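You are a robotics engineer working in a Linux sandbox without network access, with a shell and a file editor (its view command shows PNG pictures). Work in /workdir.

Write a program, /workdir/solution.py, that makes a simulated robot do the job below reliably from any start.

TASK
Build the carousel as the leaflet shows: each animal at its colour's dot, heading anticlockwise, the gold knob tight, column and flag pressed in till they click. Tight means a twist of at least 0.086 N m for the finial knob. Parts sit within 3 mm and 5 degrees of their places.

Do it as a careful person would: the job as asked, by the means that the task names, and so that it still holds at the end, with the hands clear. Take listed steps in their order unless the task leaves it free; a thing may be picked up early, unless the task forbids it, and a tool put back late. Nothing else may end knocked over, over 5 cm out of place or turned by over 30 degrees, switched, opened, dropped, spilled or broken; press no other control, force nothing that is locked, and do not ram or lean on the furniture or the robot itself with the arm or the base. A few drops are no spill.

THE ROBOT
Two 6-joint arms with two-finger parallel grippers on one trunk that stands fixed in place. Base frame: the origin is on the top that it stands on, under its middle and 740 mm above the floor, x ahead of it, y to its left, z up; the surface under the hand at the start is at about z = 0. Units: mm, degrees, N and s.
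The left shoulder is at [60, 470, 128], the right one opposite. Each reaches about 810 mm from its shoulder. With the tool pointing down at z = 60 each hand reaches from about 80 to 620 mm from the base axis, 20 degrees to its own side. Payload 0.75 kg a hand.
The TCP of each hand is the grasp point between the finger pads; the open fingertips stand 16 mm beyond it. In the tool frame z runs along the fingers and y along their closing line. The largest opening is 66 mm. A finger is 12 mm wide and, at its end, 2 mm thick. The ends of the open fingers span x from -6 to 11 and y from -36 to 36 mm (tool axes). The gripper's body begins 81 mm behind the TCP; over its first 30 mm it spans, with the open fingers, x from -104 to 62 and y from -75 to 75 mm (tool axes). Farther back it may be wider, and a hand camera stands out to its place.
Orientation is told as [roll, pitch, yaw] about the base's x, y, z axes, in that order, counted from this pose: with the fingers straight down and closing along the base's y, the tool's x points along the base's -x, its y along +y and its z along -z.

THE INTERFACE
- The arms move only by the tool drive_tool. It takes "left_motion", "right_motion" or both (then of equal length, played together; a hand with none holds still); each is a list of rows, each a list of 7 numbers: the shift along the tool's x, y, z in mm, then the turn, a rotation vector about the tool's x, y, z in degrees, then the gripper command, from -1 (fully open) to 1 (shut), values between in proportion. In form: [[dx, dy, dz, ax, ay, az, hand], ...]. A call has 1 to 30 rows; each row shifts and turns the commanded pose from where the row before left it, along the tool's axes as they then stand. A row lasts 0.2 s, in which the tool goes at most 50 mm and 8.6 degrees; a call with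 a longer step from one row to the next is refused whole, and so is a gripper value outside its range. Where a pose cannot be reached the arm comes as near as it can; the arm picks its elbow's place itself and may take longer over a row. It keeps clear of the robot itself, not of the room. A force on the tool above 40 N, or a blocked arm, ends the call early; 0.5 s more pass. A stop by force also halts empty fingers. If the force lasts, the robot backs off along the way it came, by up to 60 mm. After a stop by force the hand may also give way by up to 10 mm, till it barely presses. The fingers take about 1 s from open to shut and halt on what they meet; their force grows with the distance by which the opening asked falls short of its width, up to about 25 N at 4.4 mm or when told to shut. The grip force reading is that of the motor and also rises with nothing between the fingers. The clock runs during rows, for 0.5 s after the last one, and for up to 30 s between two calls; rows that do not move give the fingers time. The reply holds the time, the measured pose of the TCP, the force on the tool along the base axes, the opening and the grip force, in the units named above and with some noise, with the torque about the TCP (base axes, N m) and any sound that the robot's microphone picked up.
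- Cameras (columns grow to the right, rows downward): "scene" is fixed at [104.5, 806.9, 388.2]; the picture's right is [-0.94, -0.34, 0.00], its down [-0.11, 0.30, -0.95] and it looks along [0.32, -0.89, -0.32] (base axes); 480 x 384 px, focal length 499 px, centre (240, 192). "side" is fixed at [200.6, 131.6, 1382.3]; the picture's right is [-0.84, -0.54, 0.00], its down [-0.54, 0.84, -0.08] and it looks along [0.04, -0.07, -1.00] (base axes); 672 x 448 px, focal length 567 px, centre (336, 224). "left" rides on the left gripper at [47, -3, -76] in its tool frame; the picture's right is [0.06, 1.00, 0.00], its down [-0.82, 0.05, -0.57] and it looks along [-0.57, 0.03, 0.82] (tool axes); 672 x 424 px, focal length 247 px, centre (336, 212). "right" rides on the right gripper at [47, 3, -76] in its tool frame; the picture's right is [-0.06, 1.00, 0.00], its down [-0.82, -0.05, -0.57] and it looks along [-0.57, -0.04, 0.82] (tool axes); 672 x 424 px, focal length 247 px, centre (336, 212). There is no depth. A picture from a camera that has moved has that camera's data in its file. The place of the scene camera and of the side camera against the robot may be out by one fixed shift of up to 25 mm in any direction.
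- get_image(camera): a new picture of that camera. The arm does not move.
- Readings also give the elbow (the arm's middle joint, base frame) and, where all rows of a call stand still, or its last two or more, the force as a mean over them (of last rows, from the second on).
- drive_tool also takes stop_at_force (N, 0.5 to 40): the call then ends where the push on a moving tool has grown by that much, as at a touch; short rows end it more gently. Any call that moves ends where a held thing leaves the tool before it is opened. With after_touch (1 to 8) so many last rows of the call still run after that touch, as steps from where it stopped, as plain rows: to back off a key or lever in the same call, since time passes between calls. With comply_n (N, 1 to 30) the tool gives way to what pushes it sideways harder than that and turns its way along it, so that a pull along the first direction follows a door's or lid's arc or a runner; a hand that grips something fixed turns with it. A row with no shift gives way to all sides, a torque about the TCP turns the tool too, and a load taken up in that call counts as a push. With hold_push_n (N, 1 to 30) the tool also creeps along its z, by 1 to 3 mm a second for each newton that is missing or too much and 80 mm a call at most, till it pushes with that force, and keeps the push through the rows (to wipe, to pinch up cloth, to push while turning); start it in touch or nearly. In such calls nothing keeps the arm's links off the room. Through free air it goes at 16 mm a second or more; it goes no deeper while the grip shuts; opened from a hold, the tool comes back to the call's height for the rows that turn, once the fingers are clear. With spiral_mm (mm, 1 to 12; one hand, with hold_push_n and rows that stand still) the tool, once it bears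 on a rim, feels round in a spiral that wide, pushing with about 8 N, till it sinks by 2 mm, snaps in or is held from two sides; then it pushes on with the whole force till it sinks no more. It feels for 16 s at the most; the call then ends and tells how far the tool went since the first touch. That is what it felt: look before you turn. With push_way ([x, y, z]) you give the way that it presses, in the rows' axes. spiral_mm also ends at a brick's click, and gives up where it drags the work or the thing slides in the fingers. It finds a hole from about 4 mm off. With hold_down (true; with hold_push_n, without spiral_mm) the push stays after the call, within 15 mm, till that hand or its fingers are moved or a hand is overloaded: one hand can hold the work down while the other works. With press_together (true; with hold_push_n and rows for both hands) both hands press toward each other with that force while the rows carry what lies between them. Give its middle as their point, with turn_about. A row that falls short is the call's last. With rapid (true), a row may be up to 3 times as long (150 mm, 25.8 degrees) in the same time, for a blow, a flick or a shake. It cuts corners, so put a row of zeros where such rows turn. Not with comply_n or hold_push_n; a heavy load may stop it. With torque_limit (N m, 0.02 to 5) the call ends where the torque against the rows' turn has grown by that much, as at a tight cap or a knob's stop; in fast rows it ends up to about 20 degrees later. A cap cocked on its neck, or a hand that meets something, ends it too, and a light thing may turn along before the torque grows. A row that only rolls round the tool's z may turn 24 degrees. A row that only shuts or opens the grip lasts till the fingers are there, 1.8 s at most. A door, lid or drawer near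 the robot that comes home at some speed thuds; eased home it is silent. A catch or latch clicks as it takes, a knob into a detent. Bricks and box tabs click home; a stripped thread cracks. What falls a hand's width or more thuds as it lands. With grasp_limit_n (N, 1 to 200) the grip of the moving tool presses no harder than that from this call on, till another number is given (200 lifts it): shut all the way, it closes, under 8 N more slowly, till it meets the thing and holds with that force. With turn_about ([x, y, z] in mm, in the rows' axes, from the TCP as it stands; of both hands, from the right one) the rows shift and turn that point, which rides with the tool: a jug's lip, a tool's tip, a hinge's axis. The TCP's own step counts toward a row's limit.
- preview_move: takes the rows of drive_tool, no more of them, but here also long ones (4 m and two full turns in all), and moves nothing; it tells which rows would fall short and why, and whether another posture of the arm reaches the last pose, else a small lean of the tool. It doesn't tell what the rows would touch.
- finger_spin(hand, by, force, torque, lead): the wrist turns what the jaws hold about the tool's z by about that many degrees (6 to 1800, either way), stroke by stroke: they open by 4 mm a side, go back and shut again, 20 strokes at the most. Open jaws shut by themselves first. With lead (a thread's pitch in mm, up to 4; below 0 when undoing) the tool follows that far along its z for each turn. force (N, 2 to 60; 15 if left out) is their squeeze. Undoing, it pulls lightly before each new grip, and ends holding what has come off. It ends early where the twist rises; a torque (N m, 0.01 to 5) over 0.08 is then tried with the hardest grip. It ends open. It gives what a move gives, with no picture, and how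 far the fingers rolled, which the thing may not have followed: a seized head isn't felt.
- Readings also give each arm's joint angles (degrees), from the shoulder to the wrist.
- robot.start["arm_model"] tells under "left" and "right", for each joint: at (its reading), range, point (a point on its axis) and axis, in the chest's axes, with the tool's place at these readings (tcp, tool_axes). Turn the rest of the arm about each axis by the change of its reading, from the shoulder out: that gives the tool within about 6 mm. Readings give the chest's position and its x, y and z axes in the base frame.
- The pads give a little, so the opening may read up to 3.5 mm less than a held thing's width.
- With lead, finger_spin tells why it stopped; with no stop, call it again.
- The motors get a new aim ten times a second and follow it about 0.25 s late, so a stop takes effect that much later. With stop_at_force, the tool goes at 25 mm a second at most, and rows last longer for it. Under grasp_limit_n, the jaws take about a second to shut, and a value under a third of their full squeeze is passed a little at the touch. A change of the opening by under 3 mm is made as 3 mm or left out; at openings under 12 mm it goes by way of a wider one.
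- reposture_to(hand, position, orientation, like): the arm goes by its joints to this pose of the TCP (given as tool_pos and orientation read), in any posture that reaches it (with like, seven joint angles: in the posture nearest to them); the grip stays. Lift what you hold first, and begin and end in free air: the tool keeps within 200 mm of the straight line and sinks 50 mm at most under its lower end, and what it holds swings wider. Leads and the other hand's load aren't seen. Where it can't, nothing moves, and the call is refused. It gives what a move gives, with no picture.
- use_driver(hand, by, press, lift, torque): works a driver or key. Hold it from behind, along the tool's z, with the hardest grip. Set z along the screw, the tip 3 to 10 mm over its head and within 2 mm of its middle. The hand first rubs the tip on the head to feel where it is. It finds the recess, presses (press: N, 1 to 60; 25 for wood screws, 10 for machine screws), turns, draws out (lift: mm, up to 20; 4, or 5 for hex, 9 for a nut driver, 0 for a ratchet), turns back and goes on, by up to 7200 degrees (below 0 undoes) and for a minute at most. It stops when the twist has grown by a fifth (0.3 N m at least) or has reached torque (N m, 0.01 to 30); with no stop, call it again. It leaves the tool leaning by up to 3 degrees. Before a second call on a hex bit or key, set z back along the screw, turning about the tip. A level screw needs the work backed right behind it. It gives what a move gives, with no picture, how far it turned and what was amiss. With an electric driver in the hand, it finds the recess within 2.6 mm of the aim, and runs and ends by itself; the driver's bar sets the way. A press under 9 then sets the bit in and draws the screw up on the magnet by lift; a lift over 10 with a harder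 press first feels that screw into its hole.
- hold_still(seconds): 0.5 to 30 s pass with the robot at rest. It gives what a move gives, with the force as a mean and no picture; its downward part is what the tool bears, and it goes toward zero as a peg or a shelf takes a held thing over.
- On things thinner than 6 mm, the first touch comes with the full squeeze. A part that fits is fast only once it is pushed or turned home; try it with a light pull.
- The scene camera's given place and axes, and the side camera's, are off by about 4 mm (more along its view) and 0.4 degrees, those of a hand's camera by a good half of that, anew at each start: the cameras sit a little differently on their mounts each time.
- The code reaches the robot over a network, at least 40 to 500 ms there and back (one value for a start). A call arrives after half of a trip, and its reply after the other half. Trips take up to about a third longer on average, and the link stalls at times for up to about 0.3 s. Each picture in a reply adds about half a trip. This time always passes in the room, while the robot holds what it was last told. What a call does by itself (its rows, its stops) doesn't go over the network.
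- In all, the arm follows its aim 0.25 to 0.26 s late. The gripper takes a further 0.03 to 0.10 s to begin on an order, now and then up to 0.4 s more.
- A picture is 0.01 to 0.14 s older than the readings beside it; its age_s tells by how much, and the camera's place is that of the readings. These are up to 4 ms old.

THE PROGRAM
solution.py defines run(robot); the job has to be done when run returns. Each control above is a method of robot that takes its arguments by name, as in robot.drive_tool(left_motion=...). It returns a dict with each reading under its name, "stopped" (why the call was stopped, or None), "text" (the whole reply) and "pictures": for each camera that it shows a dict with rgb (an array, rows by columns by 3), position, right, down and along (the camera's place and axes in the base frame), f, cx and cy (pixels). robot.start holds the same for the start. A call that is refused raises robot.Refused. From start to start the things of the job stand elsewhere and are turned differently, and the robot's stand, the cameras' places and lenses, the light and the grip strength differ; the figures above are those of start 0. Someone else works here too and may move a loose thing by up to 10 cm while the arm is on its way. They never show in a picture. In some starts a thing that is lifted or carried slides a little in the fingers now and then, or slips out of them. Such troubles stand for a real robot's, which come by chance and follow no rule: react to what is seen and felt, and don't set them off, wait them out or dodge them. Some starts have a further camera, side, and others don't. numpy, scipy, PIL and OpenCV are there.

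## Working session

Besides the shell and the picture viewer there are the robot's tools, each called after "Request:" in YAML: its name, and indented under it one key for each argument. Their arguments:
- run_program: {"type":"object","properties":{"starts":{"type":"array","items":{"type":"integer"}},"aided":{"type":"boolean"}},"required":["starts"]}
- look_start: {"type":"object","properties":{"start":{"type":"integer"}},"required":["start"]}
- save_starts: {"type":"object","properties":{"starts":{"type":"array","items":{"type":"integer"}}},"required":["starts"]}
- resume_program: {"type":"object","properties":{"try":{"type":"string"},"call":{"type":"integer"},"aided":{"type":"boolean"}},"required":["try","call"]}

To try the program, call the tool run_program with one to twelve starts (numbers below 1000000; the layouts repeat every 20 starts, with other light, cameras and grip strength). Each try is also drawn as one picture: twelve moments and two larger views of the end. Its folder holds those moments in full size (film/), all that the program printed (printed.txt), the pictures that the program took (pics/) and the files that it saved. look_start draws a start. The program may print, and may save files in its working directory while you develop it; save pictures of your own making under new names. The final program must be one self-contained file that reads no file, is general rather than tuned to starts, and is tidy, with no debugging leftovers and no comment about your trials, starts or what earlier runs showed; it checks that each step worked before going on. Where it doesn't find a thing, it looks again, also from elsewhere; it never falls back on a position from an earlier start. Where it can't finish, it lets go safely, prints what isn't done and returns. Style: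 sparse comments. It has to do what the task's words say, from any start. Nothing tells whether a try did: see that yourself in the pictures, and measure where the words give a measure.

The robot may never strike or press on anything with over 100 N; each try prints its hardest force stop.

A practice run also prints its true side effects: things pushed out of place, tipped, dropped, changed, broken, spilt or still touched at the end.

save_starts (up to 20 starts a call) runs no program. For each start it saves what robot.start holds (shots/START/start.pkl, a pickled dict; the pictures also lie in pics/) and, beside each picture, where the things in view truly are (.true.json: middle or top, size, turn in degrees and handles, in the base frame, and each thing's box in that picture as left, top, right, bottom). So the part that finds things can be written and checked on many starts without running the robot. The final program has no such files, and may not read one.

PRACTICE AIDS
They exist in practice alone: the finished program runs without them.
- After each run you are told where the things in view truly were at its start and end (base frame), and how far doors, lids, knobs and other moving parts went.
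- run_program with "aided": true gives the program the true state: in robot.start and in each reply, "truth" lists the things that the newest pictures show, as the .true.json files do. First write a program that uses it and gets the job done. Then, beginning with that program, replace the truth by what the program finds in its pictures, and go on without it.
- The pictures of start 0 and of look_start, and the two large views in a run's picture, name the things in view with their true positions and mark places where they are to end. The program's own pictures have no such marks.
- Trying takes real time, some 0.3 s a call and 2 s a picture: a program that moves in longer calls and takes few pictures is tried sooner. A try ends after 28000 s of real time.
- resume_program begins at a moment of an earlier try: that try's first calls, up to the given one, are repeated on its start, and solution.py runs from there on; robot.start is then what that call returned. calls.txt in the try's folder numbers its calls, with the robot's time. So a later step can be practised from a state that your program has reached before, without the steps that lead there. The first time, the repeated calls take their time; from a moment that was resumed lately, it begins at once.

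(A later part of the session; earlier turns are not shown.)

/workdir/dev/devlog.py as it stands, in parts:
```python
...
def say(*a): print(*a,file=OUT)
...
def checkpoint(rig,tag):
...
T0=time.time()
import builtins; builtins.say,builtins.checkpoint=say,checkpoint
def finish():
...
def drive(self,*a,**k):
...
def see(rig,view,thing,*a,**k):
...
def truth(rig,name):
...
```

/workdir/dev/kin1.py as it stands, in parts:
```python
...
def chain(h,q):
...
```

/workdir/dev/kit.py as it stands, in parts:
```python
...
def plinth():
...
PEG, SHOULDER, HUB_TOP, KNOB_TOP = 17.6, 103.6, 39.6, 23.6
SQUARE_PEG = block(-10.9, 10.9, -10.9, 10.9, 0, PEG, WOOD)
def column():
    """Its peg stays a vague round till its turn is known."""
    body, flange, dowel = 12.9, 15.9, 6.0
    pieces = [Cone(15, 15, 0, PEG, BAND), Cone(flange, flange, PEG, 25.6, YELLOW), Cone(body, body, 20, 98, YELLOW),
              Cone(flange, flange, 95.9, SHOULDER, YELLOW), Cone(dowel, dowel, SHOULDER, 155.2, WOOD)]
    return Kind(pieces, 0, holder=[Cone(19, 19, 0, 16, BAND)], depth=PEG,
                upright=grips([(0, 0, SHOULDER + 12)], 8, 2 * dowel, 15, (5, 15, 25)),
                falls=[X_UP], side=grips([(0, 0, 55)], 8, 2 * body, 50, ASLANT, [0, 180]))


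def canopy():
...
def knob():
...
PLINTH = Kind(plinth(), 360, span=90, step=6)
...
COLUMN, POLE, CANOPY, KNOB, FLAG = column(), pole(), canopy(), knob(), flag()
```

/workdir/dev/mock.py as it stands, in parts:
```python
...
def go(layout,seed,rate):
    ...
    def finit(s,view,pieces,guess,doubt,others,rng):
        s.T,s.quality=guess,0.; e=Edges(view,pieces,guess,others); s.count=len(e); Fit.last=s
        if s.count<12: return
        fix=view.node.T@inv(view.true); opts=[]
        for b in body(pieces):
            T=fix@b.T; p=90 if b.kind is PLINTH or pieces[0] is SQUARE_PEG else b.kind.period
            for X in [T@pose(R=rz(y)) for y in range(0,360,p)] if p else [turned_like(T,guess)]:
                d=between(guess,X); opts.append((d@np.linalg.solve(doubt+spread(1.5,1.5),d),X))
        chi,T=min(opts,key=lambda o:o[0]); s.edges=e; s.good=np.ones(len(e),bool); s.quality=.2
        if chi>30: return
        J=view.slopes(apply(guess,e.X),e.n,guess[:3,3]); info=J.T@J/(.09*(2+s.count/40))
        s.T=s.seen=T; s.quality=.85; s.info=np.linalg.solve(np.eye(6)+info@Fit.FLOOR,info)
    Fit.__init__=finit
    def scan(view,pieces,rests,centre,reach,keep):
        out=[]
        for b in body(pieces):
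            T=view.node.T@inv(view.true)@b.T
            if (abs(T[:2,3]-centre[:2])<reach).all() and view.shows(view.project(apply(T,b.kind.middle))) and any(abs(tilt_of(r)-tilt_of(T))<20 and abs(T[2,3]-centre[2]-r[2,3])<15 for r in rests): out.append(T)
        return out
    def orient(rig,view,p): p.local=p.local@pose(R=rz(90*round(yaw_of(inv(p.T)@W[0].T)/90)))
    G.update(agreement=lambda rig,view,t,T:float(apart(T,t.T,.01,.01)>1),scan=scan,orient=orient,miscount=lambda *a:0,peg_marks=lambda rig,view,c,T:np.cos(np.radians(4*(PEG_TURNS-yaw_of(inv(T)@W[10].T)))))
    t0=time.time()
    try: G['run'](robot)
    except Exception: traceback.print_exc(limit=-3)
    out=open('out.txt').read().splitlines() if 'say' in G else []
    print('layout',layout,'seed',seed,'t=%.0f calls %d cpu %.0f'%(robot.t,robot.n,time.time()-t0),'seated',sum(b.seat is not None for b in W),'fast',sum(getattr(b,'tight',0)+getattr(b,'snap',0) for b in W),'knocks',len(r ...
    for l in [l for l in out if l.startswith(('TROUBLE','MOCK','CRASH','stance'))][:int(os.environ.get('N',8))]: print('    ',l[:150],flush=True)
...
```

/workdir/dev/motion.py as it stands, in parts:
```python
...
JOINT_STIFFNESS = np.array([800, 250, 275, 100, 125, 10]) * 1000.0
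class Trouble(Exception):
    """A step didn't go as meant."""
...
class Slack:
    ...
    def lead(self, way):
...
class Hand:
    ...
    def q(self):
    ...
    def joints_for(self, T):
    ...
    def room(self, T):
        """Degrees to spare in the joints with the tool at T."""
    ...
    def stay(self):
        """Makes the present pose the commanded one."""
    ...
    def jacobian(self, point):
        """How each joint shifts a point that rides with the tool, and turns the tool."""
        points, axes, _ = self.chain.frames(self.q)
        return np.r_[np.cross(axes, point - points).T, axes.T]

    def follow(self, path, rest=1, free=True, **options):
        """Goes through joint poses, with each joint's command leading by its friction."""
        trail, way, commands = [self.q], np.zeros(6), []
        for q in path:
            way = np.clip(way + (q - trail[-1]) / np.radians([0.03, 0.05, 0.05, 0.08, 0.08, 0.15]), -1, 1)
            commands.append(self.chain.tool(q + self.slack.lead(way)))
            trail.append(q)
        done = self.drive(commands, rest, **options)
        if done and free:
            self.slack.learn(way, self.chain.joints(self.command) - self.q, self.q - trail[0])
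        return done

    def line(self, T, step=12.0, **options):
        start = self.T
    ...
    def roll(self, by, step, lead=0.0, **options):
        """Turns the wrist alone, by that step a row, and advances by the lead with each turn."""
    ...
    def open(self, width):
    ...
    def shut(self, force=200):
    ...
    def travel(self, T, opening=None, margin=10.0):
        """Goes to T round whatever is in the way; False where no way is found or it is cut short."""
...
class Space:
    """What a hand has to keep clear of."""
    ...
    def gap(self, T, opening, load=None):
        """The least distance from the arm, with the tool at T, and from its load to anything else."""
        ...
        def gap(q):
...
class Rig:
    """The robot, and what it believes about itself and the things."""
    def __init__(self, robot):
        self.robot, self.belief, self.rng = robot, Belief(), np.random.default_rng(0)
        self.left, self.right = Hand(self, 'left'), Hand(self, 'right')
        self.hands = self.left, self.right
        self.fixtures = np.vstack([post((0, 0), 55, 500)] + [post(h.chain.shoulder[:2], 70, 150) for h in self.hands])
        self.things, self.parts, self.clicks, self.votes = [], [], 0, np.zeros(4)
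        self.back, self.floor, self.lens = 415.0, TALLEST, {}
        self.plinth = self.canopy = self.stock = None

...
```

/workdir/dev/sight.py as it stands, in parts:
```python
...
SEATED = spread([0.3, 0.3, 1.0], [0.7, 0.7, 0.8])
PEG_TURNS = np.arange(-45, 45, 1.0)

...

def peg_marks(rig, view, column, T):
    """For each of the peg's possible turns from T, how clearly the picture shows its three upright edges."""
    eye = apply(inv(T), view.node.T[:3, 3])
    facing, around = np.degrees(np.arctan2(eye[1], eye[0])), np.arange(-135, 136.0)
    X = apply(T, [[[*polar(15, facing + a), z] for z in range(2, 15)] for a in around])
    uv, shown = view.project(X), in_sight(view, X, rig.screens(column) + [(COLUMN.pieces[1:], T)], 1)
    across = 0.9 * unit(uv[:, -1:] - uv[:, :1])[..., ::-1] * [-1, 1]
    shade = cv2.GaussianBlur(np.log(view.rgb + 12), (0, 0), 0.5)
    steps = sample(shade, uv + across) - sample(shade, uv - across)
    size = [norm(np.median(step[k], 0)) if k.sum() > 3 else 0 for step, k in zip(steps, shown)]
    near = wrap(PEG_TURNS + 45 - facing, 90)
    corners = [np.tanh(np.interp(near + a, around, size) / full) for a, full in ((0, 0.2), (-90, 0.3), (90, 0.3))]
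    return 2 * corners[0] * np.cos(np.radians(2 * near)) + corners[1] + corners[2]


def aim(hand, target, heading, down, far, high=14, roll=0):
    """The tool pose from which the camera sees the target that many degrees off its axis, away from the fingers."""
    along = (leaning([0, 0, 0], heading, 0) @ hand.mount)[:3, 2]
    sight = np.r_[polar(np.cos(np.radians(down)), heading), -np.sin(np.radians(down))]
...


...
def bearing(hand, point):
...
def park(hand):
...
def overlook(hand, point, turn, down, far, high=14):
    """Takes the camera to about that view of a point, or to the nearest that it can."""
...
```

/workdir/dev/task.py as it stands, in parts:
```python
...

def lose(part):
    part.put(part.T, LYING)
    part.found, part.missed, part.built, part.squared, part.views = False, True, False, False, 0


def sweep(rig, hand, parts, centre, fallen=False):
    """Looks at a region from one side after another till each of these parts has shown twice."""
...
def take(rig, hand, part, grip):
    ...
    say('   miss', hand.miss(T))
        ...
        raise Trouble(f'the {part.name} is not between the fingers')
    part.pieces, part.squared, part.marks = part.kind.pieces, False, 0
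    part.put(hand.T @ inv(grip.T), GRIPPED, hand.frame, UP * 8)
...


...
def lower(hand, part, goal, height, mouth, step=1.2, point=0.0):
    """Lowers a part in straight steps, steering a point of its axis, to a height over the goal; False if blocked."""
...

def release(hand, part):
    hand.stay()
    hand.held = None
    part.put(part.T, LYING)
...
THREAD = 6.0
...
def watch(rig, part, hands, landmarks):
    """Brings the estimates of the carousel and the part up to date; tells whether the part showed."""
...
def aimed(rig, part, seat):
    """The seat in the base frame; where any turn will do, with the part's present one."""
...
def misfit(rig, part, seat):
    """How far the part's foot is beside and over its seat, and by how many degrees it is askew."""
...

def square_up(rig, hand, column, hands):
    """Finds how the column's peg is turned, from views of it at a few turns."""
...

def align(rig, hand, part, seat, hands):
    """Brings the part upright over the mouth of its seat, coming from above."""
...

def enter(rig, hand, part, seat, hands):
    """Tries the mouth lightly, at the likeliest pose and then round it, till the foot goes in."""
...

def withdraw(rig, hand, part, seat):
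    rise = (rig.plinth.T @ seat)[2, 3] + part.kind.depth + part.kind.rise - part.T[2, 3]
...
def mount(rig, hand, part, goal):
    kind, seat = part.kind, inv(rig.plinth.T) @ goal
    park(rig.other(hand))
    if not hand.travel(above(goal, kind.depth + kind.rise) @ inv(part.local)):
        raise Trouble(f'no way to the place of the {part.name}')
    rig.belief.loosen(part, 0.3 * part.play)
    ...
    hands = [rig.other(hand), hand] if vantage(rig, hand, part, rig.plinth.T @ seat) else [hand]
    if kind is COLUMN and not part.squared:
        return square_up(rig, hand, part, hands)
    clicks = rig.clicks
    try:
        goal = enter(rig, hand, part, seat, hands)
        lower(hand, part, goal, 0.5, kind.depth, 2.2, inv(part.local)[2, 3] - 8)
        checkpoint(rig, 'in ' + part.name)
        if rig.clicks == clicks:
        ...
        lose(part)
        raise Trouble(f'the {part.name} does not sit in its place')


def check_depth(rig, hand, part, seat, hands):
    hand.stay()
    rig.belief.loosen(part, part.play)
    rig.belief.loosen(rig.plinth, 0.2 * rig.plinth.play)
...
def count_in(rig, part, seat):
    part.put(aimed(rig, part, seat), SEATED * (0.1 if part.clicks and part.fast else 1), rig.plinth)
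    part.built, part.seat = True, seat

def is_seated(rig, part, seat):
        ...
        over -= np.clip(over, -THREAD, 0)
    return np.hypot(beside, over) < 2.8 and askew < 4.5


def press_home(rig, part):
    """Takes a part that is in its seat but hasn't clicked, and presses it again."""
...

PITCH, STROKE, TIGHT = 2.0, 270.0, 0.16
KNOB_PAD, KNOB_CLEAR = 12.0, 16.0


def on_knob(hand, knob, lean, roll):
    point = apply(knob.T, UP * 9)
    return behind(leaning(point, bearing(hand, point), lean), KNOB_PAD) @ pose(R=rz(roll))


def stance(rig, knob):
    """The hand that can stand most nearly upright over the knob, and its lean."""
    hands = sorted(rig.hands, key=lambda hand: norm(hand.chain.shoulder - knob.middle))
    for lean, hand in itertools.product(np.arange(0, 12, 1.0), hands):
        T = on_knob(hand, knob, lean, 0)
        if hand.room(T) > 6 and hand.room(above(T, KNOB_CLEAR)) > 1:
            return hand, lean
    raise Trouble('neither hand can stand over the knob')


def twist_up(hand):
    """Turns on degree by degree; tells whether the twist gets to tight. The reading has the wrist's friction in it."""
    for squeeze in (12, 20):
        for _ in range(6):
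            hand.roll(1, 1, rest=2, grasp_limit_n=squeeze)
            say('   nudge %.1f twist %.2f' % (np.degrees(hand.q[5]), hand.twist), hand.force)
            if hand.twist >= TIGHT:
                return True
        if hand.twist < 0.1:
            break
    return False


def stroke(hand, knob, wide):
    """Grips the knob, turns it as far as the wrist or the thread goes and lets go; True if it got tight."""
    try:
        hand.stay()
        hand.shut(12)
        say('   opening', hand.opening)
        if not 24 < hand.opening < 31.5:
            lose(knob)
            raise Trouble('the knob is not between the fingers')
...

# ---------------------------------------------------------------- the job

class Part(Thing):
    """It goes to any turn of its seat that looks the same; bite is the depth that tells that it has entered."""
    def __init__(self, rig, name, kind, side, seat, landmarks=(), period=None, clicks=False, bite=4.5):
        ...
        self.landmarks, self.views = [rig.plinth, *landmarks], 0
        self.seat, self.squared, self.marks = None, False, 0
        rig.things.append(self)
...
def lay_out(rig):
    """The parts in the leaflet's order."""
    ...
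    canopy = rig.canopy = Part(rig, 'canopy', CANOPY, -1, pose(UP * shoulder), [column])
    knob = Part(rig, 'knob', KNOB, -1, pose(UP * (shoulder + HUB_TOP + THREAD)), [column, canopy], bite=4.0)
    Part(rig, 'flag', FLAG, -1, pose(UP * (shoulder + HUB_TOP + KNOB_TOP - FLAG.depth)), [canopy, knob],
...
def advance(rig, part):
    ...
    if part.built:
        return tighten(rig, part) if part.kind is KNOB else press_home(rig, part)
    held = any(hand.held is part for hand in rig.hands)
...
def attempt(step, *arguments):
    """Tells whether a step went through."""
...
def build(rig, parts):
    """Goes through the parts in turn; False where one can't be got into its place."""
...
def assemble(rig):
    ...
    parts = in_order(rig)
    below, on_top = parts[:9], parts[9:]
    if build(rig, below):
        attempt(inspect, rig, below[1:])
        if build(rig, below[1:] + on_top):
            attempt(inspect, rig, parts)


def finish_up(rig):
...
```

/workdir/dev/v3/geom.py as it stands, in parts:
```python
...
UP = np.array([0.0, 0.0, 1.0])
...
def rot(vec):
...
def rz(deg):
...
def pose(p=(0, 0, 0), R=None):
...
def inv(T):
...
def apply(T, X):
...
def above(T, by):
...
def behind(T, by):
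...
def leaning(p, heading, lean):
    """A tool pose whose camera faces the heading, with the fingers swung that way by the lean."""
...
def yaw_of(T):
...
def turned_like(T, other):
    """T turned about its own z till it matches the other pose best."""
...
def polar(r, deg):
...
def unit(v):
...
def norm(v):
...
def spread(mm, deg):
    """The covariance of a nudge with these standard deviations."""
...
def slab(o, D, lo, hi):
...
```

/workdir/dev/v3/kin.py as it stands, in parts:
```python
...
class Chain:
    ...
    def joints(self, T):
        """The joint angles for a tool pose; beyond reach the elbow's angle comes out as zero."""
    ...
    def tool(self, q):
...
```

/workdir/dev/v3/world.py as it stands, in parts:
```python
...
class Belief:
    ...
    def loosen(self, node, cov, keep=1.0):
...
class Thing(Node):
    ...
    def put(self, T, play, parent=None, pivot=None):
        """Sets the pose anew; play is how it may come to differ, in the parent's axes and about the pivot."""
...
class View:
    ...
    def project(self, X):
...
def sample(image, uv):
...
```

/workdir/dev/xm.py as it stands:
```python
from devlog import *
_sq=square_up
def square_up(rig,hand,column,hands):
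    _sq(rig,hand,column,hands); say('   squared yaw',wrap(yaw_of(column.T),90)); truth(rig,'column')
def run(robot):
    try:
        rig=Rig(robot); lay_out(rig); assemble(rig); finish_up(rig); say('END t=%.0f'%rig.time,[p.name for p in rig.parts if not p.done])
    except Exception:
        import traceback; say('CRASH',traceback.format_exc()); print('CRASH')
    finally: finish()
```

View /tmp/m.png

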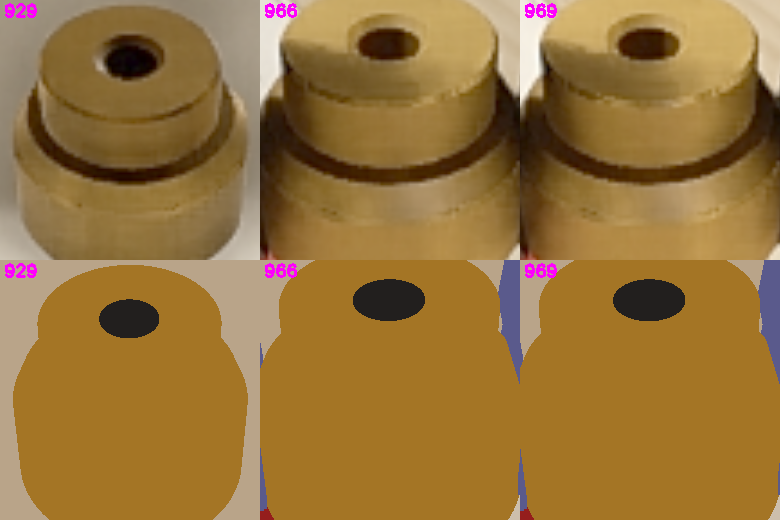

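```bash
cd /workdir/runs && grep -n "TROUBLE\|^plan\|heard" 017_start106/out.txt | cut -c1-130 | tail -42; echo; grep -n "TROUBLE" 018_start*/out.txt 017_start1{08,09,11,12,13,14,17}/out.txt | grep -v 'not between' | cut -c1-120
```

```text
55:plan column right fetch True [291.35  47.32  22.18] lean 15 t=95
61:plan column right held True [291.52  47.48  22.16] lean 15 t=110
76:plan column right held True [291.66  47.55  22.06] lean 15 t=134
131:   #95 ['heard: snap']
137:plan elephant left fetch True [344.1   32.21  21.58] lean 35 t=203
143:plan elephant left held True [344.02  32.32  21.56] lean 37 t=226
215:plan tapir left fetch True [275.57  -3.72  21.77] lean 30 t=299
221:plan tapir left held True [275.54  -3.69  21.76] lean 30 t=329
280:plan tiger left fetch True [307.27 101.69  21.59] lean 40 t=393
286:plan tiger left held True [307.27 101.53  21.6 ] lean 42 t=419
406:TROUBLE the tiger does not go in
407:plan tiger left held True [307.17 101.05  21.57] lean 40 t=532
528:TROUBLE the tiger does not go in
529:plan tiger left held True [307.68 100.63  21.56] lean 40 t=644
648:TROUBLE the tiger does not go in
649:plan tiger left held True [308.46  99.92  21.57] lean 41 t=756
771:TROUBLE the tiger does not go in
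772:plan tiger left held True [309.29  99.61  21.58] lean 41 t=871
904:TROUBLE the tiger does not go in
905:plan tiger left held True [310.17  98.99  21.58] lean 41 t=997
1030:TROUBLE the tiger does not go in
1031:plan tiger left held True [311.08  97.88  21.58] lean 41 t=1113
1165:TROUBLE the tiger does not go in
1166:plan tiger left held True [312.05  97.41  21.55] lean 42 t=1239
1297:TROUBLE the tiger does not go in
1298:plan tiger left held True [313.15  96.71  21.56] lean 42 t=1361
1430:TROUBLE the tiger does not go in
1431:plan tiger left held True [314.94  95.47  21.57] lean 42 t=1486
1558:TROUBLE the tiger does not go in

018_start106/out.txt:445:TROUBLE the column does not go in
018_start106/out.txt:1512:TROUBLE the tiger does not go in
018_start111/out.txt:871:TROUBLE the elephant slipped out
018_start111/out.txt:1096:TROUBLE the hand has no room to put the elephant in
018_start112/out.txt:547:TROUBLE the hand has no room to put the tapir in
018_start113/out.txt:475:TROUBLE the column does not go in
018_start113/out.txt:662:TROUBLE the column does not go in
017_start108/out.txt:755:TROUBLE the tiger does not go in
017_start108/out.txt:875:TROUBLE the tiger does not go in
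017_start108/out.txt:996:TROUBLE the tiger does not go in
017_start109/out.txt:278:TROUBLE the column does not go in
017_start111/out.txt:477:TROUBLE the elephant does not go in
017_start111/out.txt:600:TROUBLE the elephant does not go in
017_start111/out.txt:719:TROUBLE the elephant does not go in
017_start111/out.txt:765:TROUBLE no way to the tapir
017_start112/out.txt:371:TROUBLE the tapir does not go in
017_start112/out.txt:508:TROUBLE the tapir does not go in
017_start112/out.txt:666:TROUBLE the tapir does not go in
017_start112/out.txt:839:TROUBLE the tapir does not go in
017_start112/out.txt:962:TROUBLE the tapir does not go in
017_start112/out.txt:1088:TROUBLE the tapir does not go in
017_start112/out.txt:1312:TROUBLE the elephant does not go in
017_start112/out.txt:1427:TROUBLE the elephant does not go in
017_start112/out.txt:1869:TROUBLE the knob is not where it was
017_start113/out.txt:506:TROUBLE the tiger does not go in
017_start117/out.txt:390:TROUBLE the tiger does not go in
017_start117/out.txt:712:TROUBLE the turtle does not go in
017_start117/out.txt:825:TROUBLE the turtle does not go in
017_start117/out.txt:962:TROUBLE the turtle does not go in
017_start117/out.txt:1090:TROUBLE the turtle does not go in
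017_start117/out.txt:1208:TROUBLE the turtle does not go in
017_start117/out.txt:1897:TROUBLE the carousel is not where it was
```

```bash
cd /workdir/runs && sed -n '858,905p' 018_start111/out.txt | cut -c1-200; echo ...; sed -n '1085,1112p' 018_start111/out.txt | cut -c1-170; echo; sed -n '755,772p' 017_start111/out.txt | cut -c1-150;  sed -n '1862,1872p' 017_start112/out.txt | cut -c1-150
```

```text
     see #674 r plinth True 198 0.88 [ 0.1  -0.11  0.01] [-0.01 -0.    0.08] chi 2 
     see #673 l turtle True 68 0.93 [-0.31  0.13 -0.03] [-0.15  0.36 -0.11] chi 0 
     see #674 r turtle True 34 0.91 [ 0.25 -0.08  0.01] [-0.09 -0.26  0.17] chi 1 
   misfit [-0.03  0.34  0.85] [-0.15  0.01 -0.32]
     see #678 l plinth True 213 0.86 [ 0.02  0.01 -0.  ] [ 0.  0. -0.] chi 0 
     see #679 r plinth True 215 0.87 [ 0.05  0.04 -0.01] [0.   0.   0.01] chi 1 
   misfit [-0.    0.07  0.75] [-0.21 -0.08 -0.09]
plan elephant left fetch True [145.31  98.79  21.55] lean 25 t=977
     see #683 l elephant True 71 0.99 [ 0.07 -0.09  0.23] [-0.04  0.    0.02] chi 2 
     see #685 l elephant True 63 0.95 [-0.05  0.04  0.07] [ 0.02 -0.    0.03] chi 2 
   miss [-0.33  0.18 -0.03]
   opening 13.3
   #690 ['stopped in row 7 (left hand): the held thing left the tool; the commanded pose is now the measured one']
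TROUBLE the elephant slipped out
   #691 ["stopped in row 14 (left hand): the arm was blocked (arm near the robot's body); the commanded pose is now the measured one"]
     see #693 l plinth True 39 1.0 [-0.03  0.01 -0.  ] [-0.01  0.    0.01] chi 1 
     see #693 l tiger True 47 0.96 [0.05 0.07 0.06] [ 0.05 -0.04 -0.  ] chi 1 
     see #693 l tapir True 50 0.96 [-0.05 -0.04  0.13] [ 0.    0.   -0.03] chi 1 
     see #693 l pole True 65 0.83 [0.06 0.02 0.38] [ 0.03 -0.07 -8.56] chi 4 
     see #693 l pole True 63 0.86 [ 0.05 -0.01  0.01] [-0.01 -0.02  0.38] chi 0 
     see #693 l pole True 61 0.9 [ 0.07 -0.03  0.02] [-0.02 -0.03 -0.37] chi 1 
     see #693 l pole True 57 0.88 [ 0.04 -0.02  0.02] [-0.   -0.02  0.41] chi 0 
     spot #693 elephant True [203.54 414.86  43.23] yaw -92 tilt 4 [(97, 0.85), (85, 0.31), (97, 0.87), (121, 0.26), (85, 0.25), (95, 0.79), (75, 0.4), (79, 0.28), (87, 0.2), (79, 0.2), (102, 0.32), (
     see #695 l tiger True 97 0.88 [-0.02 -0.09  0.04] [ 0.01 -0.04 -0.01] chi 3 
     see #695 l tapir True 74 0.92 [-0.09  0.09  0.15] [ 0.07 -0.05  0.02] chi 4 
     see #695 l elephant True 105 0.87 [ 2.56  0.78 -5.5 ] [1.66 0.58 1.77] chi 22 
     see #695 l pole True 72 0.86 [ 0.06 -0.02 -0.03] [-0.01 -0.01 -0.08] chi 0 
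plan elephant left fetch True [145.17  98.77  21.58] lean 25 t=1019
     see #698 l elephant True 112 0.73 [ 0.14 -0.19 -0.31] [-0.    0.23 -0.51] chi 8 
     see #700 l elephant True 109 0.92 [ 0.03  0.01 -0.15] [-0.03  0.1   0.03] chi 4 
   miss [-0.28 -0.52  0.31]
   opening 13.3
     see #709 l elephant True 49 0.96 [-0.6  -1.32 -0.23] [-0.04  1.38 -0.08] chi 3 
plan elephant left held True [145.15  98.78  21.56] lean 25 t=1043
     see #711 l plinth True 193 0.83 [-0.1   0.13 -0.06] [-0.01  0.01 -0.02] chi 6 
     see #711 l elephant True 49 0.94 [-0.4   0.05 -0.22] [0.18 0.42 0.14] chi 1 
   vantage 12 [ 67.  32. 247.  14. -19.] 0.76
     see #714 r plinth True 269 0.8 [-0.09 -0.22  0.02] [ 0.  0. -0.] chi 2 
     see #715 l plinth True 209 0.85 [-0.04  0.02  0.  ] [-0.    0.01 -0.02] chi 2 
     see #714 r elephant True 42 0.5 [ 1.2  -0.02 -0.43] [ 0.32 -1.15  0.55] chi 11 
     see #715 l elephant True 49 0.9 [ 0.06 -0.04  0.09] [-0.1  -0.04  0.12] chi 1 
   misfit [ 2.14  1.19 29.37] [ 0.79 -1.16  0.66]
     see #717 r plinth True 266 0.82 [-0.02 -0.04  0.  ] [ 0. -0. -0.] chi 1 
     see #718 l plinth True 220 0.84 [-0.02  0.02 -0.  ] [-0.    0.01 -0.01] chi 2 
     see #717 r elephant True 42 0.71 [-0.51 -0.44  0.37] [-0.56  0.37 -0.29] chi 28 
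     see #718 l elephant True 47 0.98 [-0.    0.02  0.03] [-0.    0.01  0.03] chi 1 
   misfit [ 0.16  2.12 23.65] [ 0.06  0.23 -0.13]
   .   5.6 r  2.0 t -0.6 F -0.2
...
   TRUE elephant [147.0, 95.0, 63.0] yaw -103.0 tilt 23
     see #858 r plinth True 286 0.83 [-0.05  0.01  0.  ] [ 0.    0.   -0.09] chi 0 
     see #859 l plinth True 154 0.91 [0.02 0.16 0.01] [ 0.    0.01 -0.01] chi 3 
     see #858 r elephant True 38 0.74 [-0.29 -0.23  0.33] [-0.36 -0.01 -0.87] chi 2 
     see #859 l elephant True 75 0.85 [ 0.27  0.16 -0.14] [ 0.13 -0.43 -0.11] chi 1 
   misfit [-0.66  5.97 32.38] [-0.29 -0.65 -1.03]
     see #861 r plinth True 276 0.85 [ 0.   -0.02 -0.  ] [ 0.    0.   -0.01] chi 0 
     see #862 l plinth True 145 0.87 [ 0.02 -0.   -0.  ] [-0.    0.01  0.01] chi 2 
     see #861 r elephant True 46 0.83 [-0.08  0.04  0.05] [-0.04  0.   -0.25] chi 2 
     see #862 l elephant True 76 0.82 [ 0.01 -0.   -0.02] [-0.    0.    0.02] chi 0 
   misfit [-0.2   1.47 29.49] [-0.49 -0.14 -0.05]
TROUBLE the hand has no room to put the elephant in
plan elephant left held False [340.  15.   0.] lean 1 t=1267
     see #866 l plinth True 47 1.0 [0.26 0.77 0.01] [ 0.   -0.01 -0.07] chi 2 
     see #866 l elephant True 84 0.93 [ 1.1   0.83 -2.94] [ 1.36 -1.37  0.48] chi 3 
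   .  -0.7 r  3.2 t -0.6 F 0.4
   .  -0.6 r  3.4 t -0.7 F -1.4
   .  -0.4 r  3.2 t -0.8 F -0.7
   .   0.1 r  2.8 t -0.9 F -1.8
   .   0.3 r  1.2 t -0.6 F -1.3
   .   0.4 r  1.0 t -0.5 F -0.3
     see #876 l elephant True 121 0.88 [0.22 1.37 0.13] [ 0.02 -0.1   0.73] chi 2 
plan elephant right fetch True [146.61 108.41  21.51] lean 25 t=1315
     see #880 r elephant True 106 0.92 [-0.05 -0.03 -0.06] [-0.    0.    0.07] chi 1 
     see #882 r elephant True 126 0.94 [-0.04 -0.02 -0.04] [-0.02  0.04  0.03] chi 1 
   miss [-0.72  0.81  2.15]
   opening 13.3
     see #889 r elephant True 59 0.98 [0.14 1.44 1.97] [0.92 0.43 0.23] chi 2 

   P   1.1 [-0.2 -2.1 10.4]
     see #600 r plinth True 184 0.78 [ 0.2   0.32 -0.  ] [-0.   -0.    0.01] chi 1 
     see #600 l plinth True 196 0.77 [-0.21  0.02 -0.  ] [-0.    0.   -0.04] chi 2 
     see #600 l elephant True 50 0.86 [ 0.28  0.46 -0.4 ] [ 0.48 -0.2   0.36] chi 1 
   misfit [-0.26  1.08  1.02] [0.33 0.13 0.18]
     see #605 r plinth True 184 0.8 [-0.01 -0.01  0.  ] [-0. -0. -0.] chi 0 
     see #605 l plinth True 203 0.91 [ 0.07 -0.06  0.  ] [-0.  0.  0.] chi 1 
   misfit [ 0.09 -0.08  0.91] [-0.06  0.04  0.51]
== checkpoint 605 done elephant t=959 real 1407
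plan tapir left fetch True [206.3  149.6   21.79] lean 35 t=959
TROUBLE no way to the tapir
plan tapir left fetch True [206.3  149.6   21.79] lean 35 t=968
     see #609 l tapir True 86 0.9 [-0.07  0.03  0.01] [-0.01 -0.02  0.02] chi 1 
     see #611 l tapir True 103 0.86 [-0.02  0.01 -0.01] [0.01 0.01 0.03] chi 0 
   miss [ 0.52 -0.25  0.27]
   opening 12.9
     see #618 l tapir True 79 0.97 [-0.08 -4.45  0.78] [-4.5   0.44  0.01] chi 2 
plan tapir left held True [206.29 149.61  21.8 ] lean 39 t=989
     see #1541 r canopy True 457 0.95 [ 0.25 -0.36 -0.17] [ 0.09 -0.08  0.11] chi 5 
   misfit [-0.74 -0.09 -0.21] [-0.25 -0.17  0.23]
     see #1546 l plinth True 51 0.8 [ 0.06 -0.04 -0.  ] [-0.   -0.    0.04] chi 1 
   misfit [-0.42 -0.09 -0.14] [-0.08  0.02  0.28]
== checkpoint 1546 done canopy t=1955 real 2771
plan knob right fetch True [323.72   2.11 171.13] lean 10 t=1955
     see #1550 r knob False 117 0.0 [0. 0. 0.] [0. 0. 0.] chi -1 
TROUBLE the knob is not where it was
     see #1553 r plinth True 51 0.73 [-0.    0.04  0.  ] [0.   0.   0.01] chi 1 
     see #1553 r flag True 58 0.88 [0.01 0.06 0.12] [0.04 0.01 0.05] chi 1 
     spot #1553 knob True [ 258.24 -285.29   14.81] yaw 0 tilt 1 [(61, 0.9), (58, 0.16), (61, 0.89), (0, 0.0), (0, 0.0), (57, 0.11), (46, 0.91), (47, 
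```

```bash
cd /workdir/dev && mkdir -p v4 && cp geom.py kin.py kit.py world.py motion.py sight.py plan.py task.py devlog.py mock.py v4/ && python3 - <<'E'
import re
def sub(f,a,b):
    s=open(f).read(); assert s.count(a)==1,(f,a,s.count(a)); open(f,'w').write(s.replace(a,b))
def between(f,start,end,new):
    s=open(f).read(); i=s.index(start); j=s.index(end,i); open(f,'w').write(s[:i]+new+s[j:])

sub('motion.py','''        return np.r_[np.cross(axes, point - points).T, axes.T]
''','''        return np.r_[np.cross(axes, point - points).T, axes.T]

    def bear(self, force=0.0):
        """Commands the present pose so that the tool stays there, or presses down with about that force."""
        down = -self.jacobian(self.tool.read[:3, 3])[2]
        way = np.clip(down / 100, -1, 1) * (1.0 if force else 0.3)
        self.drive([self.chain.tool(self.q + self.slack.lead(way) + force * down / JOINT_STIFFNESS)])

    def wriggle(self, size):
        """Swings the wrist a little every way, with the command somewhat lower."""
        middle = self.chain.joints(above(self.command, -1.5))
        swings = [np.radians([0.22 * np.sin(a), 0, 0, 0, 0.55 * np.cos(a), 1.5 * np.sin(1.5 * a)])
                  for a in np.radians(60 * np.arange(12))]
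        self.drive([self.chain.tool(middle + size * swing) for swing in swings + [0]])
''')

between('sight.py','def peg_marks','def aim(','''def peg_marks(view, T):
    """For each turn of the peg from T, how well the yellow under the column's flange fits what it would leave bare."""
    disc = np.array([(x, y, PEG) for x, y in itertools.product(np.arange(-15, 15, 0.4), repeat=2) if np.hypot(x, y) < 15])
    shifts = np.array(list(itertools.product(np.arange(-1.5, 1.6, 0.5), repeat=2)))
    shade = sample(np.log(view.rgb + 12), view.project(apply(T, disc)) + shifts[:, None])
    eye, bare = apply(inv(T), view.node.T[:3, 3]), []
    for turn in PEG_TURNS:
        near, far = slab(eye @ rz(turn), (disc - eye) @ rz(turn), SQUARE_PEG.lo, SQUARE_PEG.hi + UP)
        bare.append(near.max(1) > np.minimum(far.min(1), 1))
    bare, yellow = [unit(a - a.mean(1, keepdims=True)) for a in (np.array(bare, float), shade[..., 1] - shade[..., 2])]
    return (bare @ yellow.T).max(1)


''')
sub('sight.py',"PEG_TURNS = np.arange(-45, 45, 1.0)","PEG_TURNS = np.arange(-45, 45, 0.5)")
sub('kit.py','''    """Its peg stays a vague round till its turn is known."""''','''    """Its square peg is too like the plinth's wood to be fitted, so it stands here as a vague round."""''')

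sub('task.py',"part.pieces, part.squared, part.marks = part.kind.pieces, False, 0","part.pieces, part.squared = part.kind.pieces, False")
sub('task.py',"self.seat, self.squared, self.marks = None, False, 0","self.seat, self.squared = None, False")
sub('task.py','''def release(hand, part):
    hand.stay()
''','''def release(hand, part):
    hand.bear()
''')
sub('task.py','''def check_depth(rig, hand, part, seat, hands):
    hand.stay()
''','''def check_depth(rig, hand, part, seat, hands):
    hand.bear()
''')
between('task.py','def square_up','def align','''def square_up(rig, hand, column):
    """Holds the column aslant before the other hand's camera, to find how its peg is turned."""
    other, marks = rig.other(hand), []
    park(other)
    foot, space = np.array([290, 50 * hand.side, 190]), Space(hand)
    slant = rz(bearing(other, foot)) @ rot([0, np.radians(45), 0])
    poses = [pose(foot, slant @ rz(spin)) @ inv(column.local) for spin in range(0, 360, 15)]
    poses = [T for T in poses if hand.room(T) > 5 and space.gap(T, hand.opening) > 12]
    if not poses or not hand.travel(min(poses, key=lambda T: norm(hand.joints_for(T) - hand.q))):
        raise Trouble('no way to show the column')
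    see(rig, rig.view(hand), column)
    for turn in (-25, 25, 0, -40, 40):
        if len(marks) < 3 and overlook(other, apply(column.T, UP * PEG), turn, 10, 140):
            view = rig.view(other)
            if see(rig, view, column):
                nominal = turned_like(column.T, hand.T @ inv(hand.grip.T))
                marks.append(peg_marks(view, nominal))
                view.log['nominal'] = nominal  # dbg
                say('   peg', turn, PEG_TURNS[marks[-1].argmax()], '%.2f %.2f' % (marks[-1].max(), marks[-1].min()))
    if not marks or np.max(marks) < 0.4:
        raise Trouble('the peg of the column does not show')
    column.local = inv(hand.T) @ turned_like(column.T, nominal @ pose(R=rz(PEG_TURNS[np.sum(marks, 0).argmax()])))
    column.squared = True


''')
between('task.py','def enter','def withdraw','''def work_in(hand, part, goal, height, *steps):
    """Lowers a part, and wriggles it wherever it stalls."""
    for size in (1.0, 1.4, 1.8):
        if lower(hand, part, goal, height, part.kind.depth, *steps):
            return True
        say('   wriggle', size)
        hand.wriggle(size)
    return lower(hand, part, goal, height, part.kind.depth, *steps)


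def enter(rig, hand, part, seat, hands):
    """Tries the mouth lightly, at the likeliest pose and then round it, till the foot goes in."""
    kind = part.kind
    probes = [pose(R=rz(turn)) for turn in ((0, -2.5, 2.5, -5, 5) if kind is COLUMN else (0, -1.2, 1.2))]
    probes += [pose([*shift, 0]) for shift in polar(0.9, rig.rng.uniform(0, 360) + np.array([0, 120, 240]))]
    for probe in probes:
        align(rig, hand, part, seat @ probe, hands)
        goal = aimed(rig, part, seat @ probe)
        checkpoint(rig, 'hover ' + part.name)
        truth(rig, part.name); truth(rig, 'plinth')  # dbg
        if work_in(hand, part, goal, kind.depth - part.bite):
            return goal
        say('   BLOCKED')
        withdraw(rig, hand, part, seat)
    raise Trouble(f'the {part.name} does not go in')


''')
sub('task.py','''    kind, seat = part.kind, inv(rig.plinth.T) @ goal
    park''','''    kind, seat = part.kind, inv(rig.plinth.T) @ goal
    if kind is COLUMN and not part.squared:
        return square_up(rig, hand, part)
    park''')
sub('task.py','''    if kind is COLUMN and not part.squared:
        return square_up(rig, hand, part, hands)
    clicks = rig.clicks
''','''    clicks = rig.clicks
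''')
sub('task.py','''        lower(hand, part, goal, 0.5, kind.depth, 2.2, inv(part.local)[2, 3] - 8)
''','''        steps = 2.2, inv(part.local)[2, 3] - 8
        if not lower(hand, part, goal, 0.5, kind.depth, *steps):
            work_in(hand, part, goal, 5.0 if part.clicks else 2.5, *steps)
''')
sub('task.py','''        raise Trouble(f'the {part.name} does not sit in its place')
''','''        raise Trouble(f'the {part.name} does not sit in its place')
    if kind is CANOPY:
        part.fast = is_true(part)
''')
sub('task.py','''    part.put(aimed(rig, part, seat), SEATED * (0.1 if part.clicks and part.fast else 1), rig.plinth)
''','''    play = SEATED * (0.1 if part.clicks and part.fast else 1) + spread(0, [0, 0, 2.5 * (part.kind is CANOPY)])
    part.put(aimed(rig, part, seat), play, rig.plinth)
''')
sub('task.py','''    return np.hypot(beside, over) < 2.8 and askew < 4.5
''','''    return np.hypot(beside, over) < 2.8 and askew < (7.5 if part.kind is CANOPY else 4.5)


def is_true(canopy):
    """The canopy has play to turn in, and the poles lean as it does."""
    say('   canopy turned %.1f' % yaw_of(inv(canopy.seat) @ canopy.local))
    return abs(yaw_of(inv(canopy.seat) @ canopy.local)) < 2.0
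''')
between('task.py','PITCH, STROKE, TIGHT','# ---------------------------------------------------------------- the job','''PITCH, STROKE, TIGHT = 2.0, 270.0, 0.16


class Spinner:
    """A hand that stands as upright as it can over a round part, to grip it with the fingertips that far up."""
    CLEAR, PAD = 10.0, 13.0

    def __init__(self, rig, part, tips, width, roll):
        self.rig, self.part, self.tips, self.width, self.roll = rig, part, tips, width, roll
        hands = sorted(rig.hands, key=lambda hand: norm(hand.chain.shoulder - part.middle))
        for self.lean, self.hand in itertools.product(range(14), hands):
            if self.hand.room(self.perch()) > 6 and self.hand.room(above(self.perch(), self.CLEAR)) > 1:
                break
        else:
            raise Trouble(f'neither hand can stand over the {part.name}')
        say('stance', part.name, self.hand.name, self.lean)
        park(rig.other(self.hand))
        if not self.hand.travel(behind(self.perch(10), 35), 46):
            raise Trouble(f'no way to the {part.name}')
        self.look()
        self.hand.line(above(self.perch(), self.CLEAR), step=6)

    def perch(self, lean=0):
        point = apply(self.part.T, UP * (self.tips + 3))
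        T = leaning(point, bearing(self.hand, point), self.lean + lean)
        return behind(T, self.PAD) @ pose(R=rz(self.roll))

    def look(self):
        watch(self.rig, self.part, [self.hand], self.part.landmarks)

    def grip(self, force):
        """Tells by how much the grip is wider than it should be."""
        self.hand.roll(self.roll - np.degrees(self.hand.q[5]), 8)
        self.look()
        self.hand.line(above(self.perch(), 7), step=4)
        lower(self.hand, self.hand, self.perch(), 0, 0, point=self.PAD)
        self.hand.bear()
        self.hand.shut(force)
        say('   opening', self.hand.opening, 'z %.1f' % (self.hand.T[2, 3] - self.perch()[2, 3]))
        return self.hand.opening - self.width

    def let_go(self):
        self.hand.bear()
        self.hand.open(46)
        self.hand.line(above(self.perch(), self.CLEAR) @ pose(R=rz(np.degrees(self.hand.q[5]) - self.roll)), step=4)
        self.rig.belief.loosen(self.rig.plinth, 0.3 * self.rig.plinth.play)


def true_up(rig, canopy):
    spinner = Spinner(rig, canopy, 33.0, 32.5, 0.0)
    try:
        turn = yaw_of(inv(canopy.seat) @ canopy.local)
        if abs(spinner.grip(12)) > 3.5:
            raise Trouble('the canopy is not between the fingers')
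        spinner.hand.roll(turn, 1.5, rest=2, torque_limit=0.15)
        say('   true up %.1f twist %.2f' % (turn, spinner.hand.twist))
    finally:
        rig.knob.fast = False
        spinner.let_go()
    count_in(rig, canopy, canopy.seat)
    spinner.look()
    truth(rig, 'canopy'); truth(rig, 'plinth')  # dbg
    canopy.fast = is_true(canopy)
    if not canopy.fast:
        raise Trouble('the canopy is still turned')


def twist_up(hand):
    """Turns on slowly with a harder grip; tells whether the twist gets to tight and stays there.

    The readings are noisy and have the wrist's friction in them, so tight is set well above what the task asks.
    """
    twists = []
    for _ in range(12):
        hand.roll(1.5, 1.5, rest=2, grasp_limit_n=22)
        twists.append(hand.twist)
        say('   nudge %.1f twist %.2f' % (np.degrees(hand.q[5]), hand.twist), hand.force, hand.opening)
        if len(twists) > 3 and not 0.08 < np.mean(twists[-4:]) < TIGHT:
            break
    return np.mean(twists[-4:]) >= TIGHT


def stroke(hand):
    """Turns the gripped knob as far as the wrist or the thread goes, bearing on its shoulder; True if it got tight."""
    hand.bear(4)
    for _ in range(16):
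        left = STROKE / 2 - np.degrees(hand.q[5])
        if left < 3:
            break
        free = hand.roll(min(left, 30), 5, PITCH, torque_limit=0.1, grasp_limit_n=16)
        say('   roll', free, '%.0f twist %.2f z %.1f' % (np.degrees(hand.q[5]), hand.twist, hand.T[2, 3]), hand.force, hand.opening)
        if (not free or hand.twist > 0.13) and twist_up(hand):
            return True
    return False


def tighten(rig, knob):
    spinner, jams = Spinner(rig, knob, 18.0, 21.0, -STROKE / 2), 0
    for _ in range(10):
        try:
            wider = spinner.grip(16)
            tight = abs(wider) < 3.5 and stroke(spinner.hand)
            turned = np.degrees(spinner.hand.q[5]) + STROKE / 2
        finally:
            spinner.let_go()
        if abs(wider) >= 3.5:
            spinner.tips += 2 * np.sign(wider)
            if abs(spinner.tips - 18) > 5:
                lose(knob)
                raise Trouble('the knob is not between the fingers')
        over = misfit(rig, knob, knob.seat)[1] - PITCH * turned / 360
        knob.put(above(aimed(rig, knob, knob.seat), np.clip(over, -THREAD, 0)), SEATED, rig.plinth)
        if tight:
            spinner.look()
            truth(rig, 'knob'); truth(rig, 'plinth'); truth(rig, 'canopy')  # dbg
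            jams += 1
            knob.fast = misfit(rig, knob, knob.seat)[1] < 2.5 - THREAD or jams > 2
            if knob.fast:
                return
    raise Trouble('the knob does not get tight')


''')
sub('task.py',"    knob = Part(rig, 'knob'","    knob = rig.knob = Part(rig, 'knob'")
sub('motion.py',"self.plinth = self.canopy = self.stock = None","self.plinth = self.canopy = self.knob = self.stock = None")
sub('task.py',"        return tighten(rig, part) if part.kind is KNOB else press_home(rig, part)","        return {CANOPY: true_up, KNOB: tighten}.get(part.kind, press_home)(rig, part)")
sub('task.py','''            lose(part)


def put_aside''','''            lose(part)
        elif part.kind is CANOPY:
            part.fast = is_true(part)


def put_aside''')
sub('task.py','''    below, on_top = parts[:9], parts[9:]
    if build(rig, below):
        attempt(inspect, rig, below[1:])
        if build(rig, below[1:] + on_top):
            attempt(inspect, rig, parts)
''','''    if build(rig, parts[:9]):
        attempt(inspect, rig, parts[1:9])
        if build(rig, parts[1:11]):
            attempt(inspect, rig, parts[9:11])
            build(rig, parts[9:])
''')
sub('mock.py',"peg_marks=lambda rig,view,c,T:","peg_marks=lambda view,T:")
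sub('mock.py',"p=90 if b.kind is PLINTH or pieces[0] is SQUARE_PEG else","p=90 if b.kind is PLINTH else")
open('xm.py','w').write('''from devlog import *
_sq=square_up
def square_up(rig,hand,column):
    _sq(rig,hand,column); say('   squared'); 
def run(robot):
    try:
        rig=Rig(robot); lay_out(rig); assemble(rig); finish_up(rig); say('END t=%.0f'%rig.time,[p.name for p in rig.parts if not p.done])
    except Exception:
        import traceback; say('CRASH',traceback.format_exc()); print('CRASH')
    finally: finish()
''')
E
sed -i 's/^import builtins; builtins.say,builtins.checkpoint=say,checkpoint/import builtins; builtins.say,builtins.checkpoint=say,checkpoint/' devlog.py
python3 build.py geom kin kit world motion sight plan task devlog xm && export OMP_NUM_THREADS=1 OPENBLAS_NUM_THREADS=1 && (python3 mock.py 2,13 & python3 mock.py 11,17; wait)
```

```text
not done: knob, flag
layout 2 seed 0 t=4223 calls 1961 cpu 147 seated 11 fast 1 knocks 0
     stance knob left 3
     TROUBLE the knob is not between the fingers
     TROUBLE the knob is not in sight
     TROUBLE the knob is not in sight
     TROUBLE the knob is not in sight
     TROUBLE the knob is not in sight
     TROUBLE the knob is not in sight
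     TROUBLE the knob is not in sight
not done: knob, flag
layout 11 seed 0 t=4253 calls 1978 cpu 153 seated 11 fast 1 knocks 0
     stance knob left 0
     TROUBLE the knob is not between the fingers
     TROUBLE the knob is not in sight
     TROUBLE the knob is not in sight
     TROUBLE the knob is not in sight
     TROUBLE the knob is not in sight
     TROUBLE the knob is not in sight
     TROUBLE the knob is not in sight
not done: knob, flag
layout 13 seed 0 t=4233 calls 1963 cpu 149 seated 11 fast 1 knocks 0
     stance knob right 0
     TROUBLE the knob is not between the fingers
     TROUBLE the knob is not in sight
     TROUBLE the knob is not in sight
     TROUBLE the knob is not in sight
     TROUBLE the knob is not in sight
     TROUBLE the knob is not in sight
     TROUBLE the knob is not in sight
not done: knob, flag
layout 17 seed 0 t=4411 calls 2016 cpu 200 seated 11 fast 1 knocks 1
     MOCK KNOCK right column -1.0 call 161
     stance knob right 5
     TROUBLE the knob is not between the fingers
     TROUBLE the knob is not in sight
     TROUBLE the knob is not in sight
     TROUBLE the knob is not in sight
     TROUBLE the knob is not in sight
     TROUBLE the knob is not in sight
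```

```bash
cd /tmp/mock/2_0 && sed -n '/^stance/,$p' out.txt | grep -v '^   \. ' | head -50 | cut -c1-130; grep -n "peg\|squared" out.txt; grep -B12 -A3 KNOCK ../17_0/out.txt | cut -c1-130 | head -30
```

```text
stance knob left 3
   opening 20.607027251523547 z -0.2
   roll True -105 twist 0.03 z 184.3 [0. 0. 0.] 20.607027251523547
   roll True -75 twist 0.03 z 184.2 [0. 0. 0.] 20.607027251523547
   roll True -45 twist 0.03 z 184.2 [0. 0. 0.] 20.607027251523547
   roll True -15 twist 0.03 z 184.2 [0. 0. 0.] 20.607027251523547
   roll True 15 twist 0.03 z 184.2 [0. 0. 0.] 20.607027251523547
   roll True 45 twist 0.03 z 188.2 [0. 0. 0.] 20.607027251523547
   roll True 75 twist 0.03 z 205.3 [ 0.   0.  33.5] 20.607027251523547
   roll True 105 twist 0.03 z 187.4 [0. 0. 0.] 20.607027251523547
   roll True 135 twist 0.03 z 187.7 [0. 0. 0.] 20.607027251523547
   misfit [-0.14 -0.21  0.02] [ 0.01 -0.    0.  ]
     see #607 l knob False 122 0.2 [0. 0. 0.] [0. 0. 0.] chi -1 
   opening 0.0 z -0.2
   misfit [ 0.    0.   -1.48] [ 0. -0.  0.]
     see #621 l knob False 125 0.2 [0. 0. 0.] [0. 0. 0.] chi -1 
   opening 0.0 z -0.2
   misfit [ 0.    0.   -1.48] [ 0.  0. -0.]
     see #635 l knob False 127 0.2 [0. 0. 0.] [0. 0. 0.] chi -1 
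   opening 0.0 z -0.2
TROUBLE the knob is not between the fingers
     see #649 l plinth True 80 0.85 [ 0.02  0.08 -0.  ] [-0.  0.  0.] chi 0 
     spot #649 knob False [362.95  26.88 182.  ] yaw 32 tilt 0 [] 0.0s
     see #651 l plinth True 83 0.85 [0. 0. 0.] [-0.  0.  0.] chi 0 
     spot #651 knob False [362.95  26.88 182.  ] yaw 32 tilt 0 [] 0.0s
     see #653 l flag True 36 0.85 [-0.  0.  0.] [ 0.  0. -0.] chi 0 
     spot #653 knob False [362.95  26.88 182.  ] yaw 32 tilt 0 [] 0.0s
     see #655 l plinth True 54 0.85 [-0.  0.  0.] [-0.  0.  0.] chi 0 
     spot #655 knob False [362.95  26.88 182.  ] yaw 32 tilt 0 [] 0.0s
     see #657 l plinth True 47 0.85 [0. 0. 0.] [-0.  0.  0.] chi 0 
     spot #657 knob False [362.95  26.88 182.  ] yaw 32 tilt 0 [] 0.0s
     see #659 l plinth True 86 0.85 [ 0. -0. -0.] [-0.  0. -0.] chi 0 
     spot #659 knob False [362.95  26.88 182.  ] yaw 32 tilt 0 [] 0.0s
     see #661 l plinth True 80 0.85 [-0.  0. -0.] [-0.  0. -0.] chi 0 
     spot #661 knob False [362.95  26.88 182.  ] yaw 32 tilt 0 [] 0.0s
     see #663 l plinth True 83 0.85 [0. 0. 0.] [-0.  0. -0.] chi 0 
     spot #663 knob False [362.95  26.88 182.  ] yaw 32 tilt 0 [] 0.0s
     see #665 l flag True 36 0.85 [-0.  0.  0.] [0. 0. 0.] chi 0 
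     spot #665 knob False [362.95  26.88 182.  ] yaw 32 tilt 0 [] 0.0s
     see #667 l plinth True 54 0.85 [-0.  0. -0.] [-0.  0. -0.] chi 0 
     spot #667 knob False [362.95  26.88 182.  ] yaw 32 tilt 0 [] 0.0s
     see #669 l plinth True 47 0.85 [0. 0. 0.] [-0.  0.  0.] chi 0 
     spot #669 knob False [362.95  26.88 182.  ] yaw 32 tilt 0 [] 0.0s
     see #671 l plinth True 86 0.85 [ 0. -0. -0.] [-0.  0. -0.] chi 0 
     spot #671 knob False [362.95  26.88 182.  ] yaw 32 tilt 0 [] 0.0s
     see #673 l plinth True 77 0.85 [-0. -0. -0.] [-0.  0. -0.] chi 0 
     spot #673 knob False [362.95  26.88 182.  ] yaw 32 tilt 0 [] 0.0s
     see #675 l plinth True 84 0.85 [-0.  0.  0.] [-0.  0. -0.] chi 0 
     spot #675 knob False [362.95  26.88 182.  ] yaw 32 tilt 0 [] 0.0s
     see #677 l flag True 41 0.85 [-0.  0.  0.] [ 0.  0. -0.] chi 0 
66:   peg -25 0.0 1.00 -1.00
68:   peg 25 0.0 1.00 -1.00
70:   peg 0 0.0 1.00 -1.00
71:   squared
   p   0.3 [-0.07 -0.11] [ 0.    0.01 -0.01] [0. 0. 0.]
   P  -0.0 [0. 0. 8.]
     see #155 l plinth True 210 0.85 [ 0.  0. -0.] [-0.  0.  0.] chi 0 
     see #156 r plinth True 168 0.85 [-0. -0.  0.] [0. 0. 0.] chi 0 
     see #155 l elephant True 29 0.2 [0. 0. 0.] [-0. -0. -0.] chi -1 
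     see #156 r elephant True 53 0.2 [-0. -0. -0.] [ 0. -0. -0.] chi -1 
   misfit [-0.22 -0.33 -0.  ] [-0.4   0.26  0.01]
     see #160 l plinth True 215 0.85 [0. 0. 0.] [-0.  0.  0.] chi 0 
     see #161 r plinth True 202 0.85 [-0. -0. -0.] [0. 0. 0.] chi 0 
   misfit [-0.08 -0.16 -0.01] [ 0.12 -0.12  0.05]
== checkpoint 161 done elephant t=344
plan tiger left fetch True [400.09  14.65  22.  ] lean 40 t=344
MOCK KNOCK right column -1.0 call 161
     see #165 l tiger True 86 0.2 [0. 0. 0.] [-0.  0. -0.] chi -1 
     see #167 l tiger True 118 0.2 [ 0. -0.  0.] [-0. -0.  0.] chi -1 
   miss [-0. -0.  0.]
```

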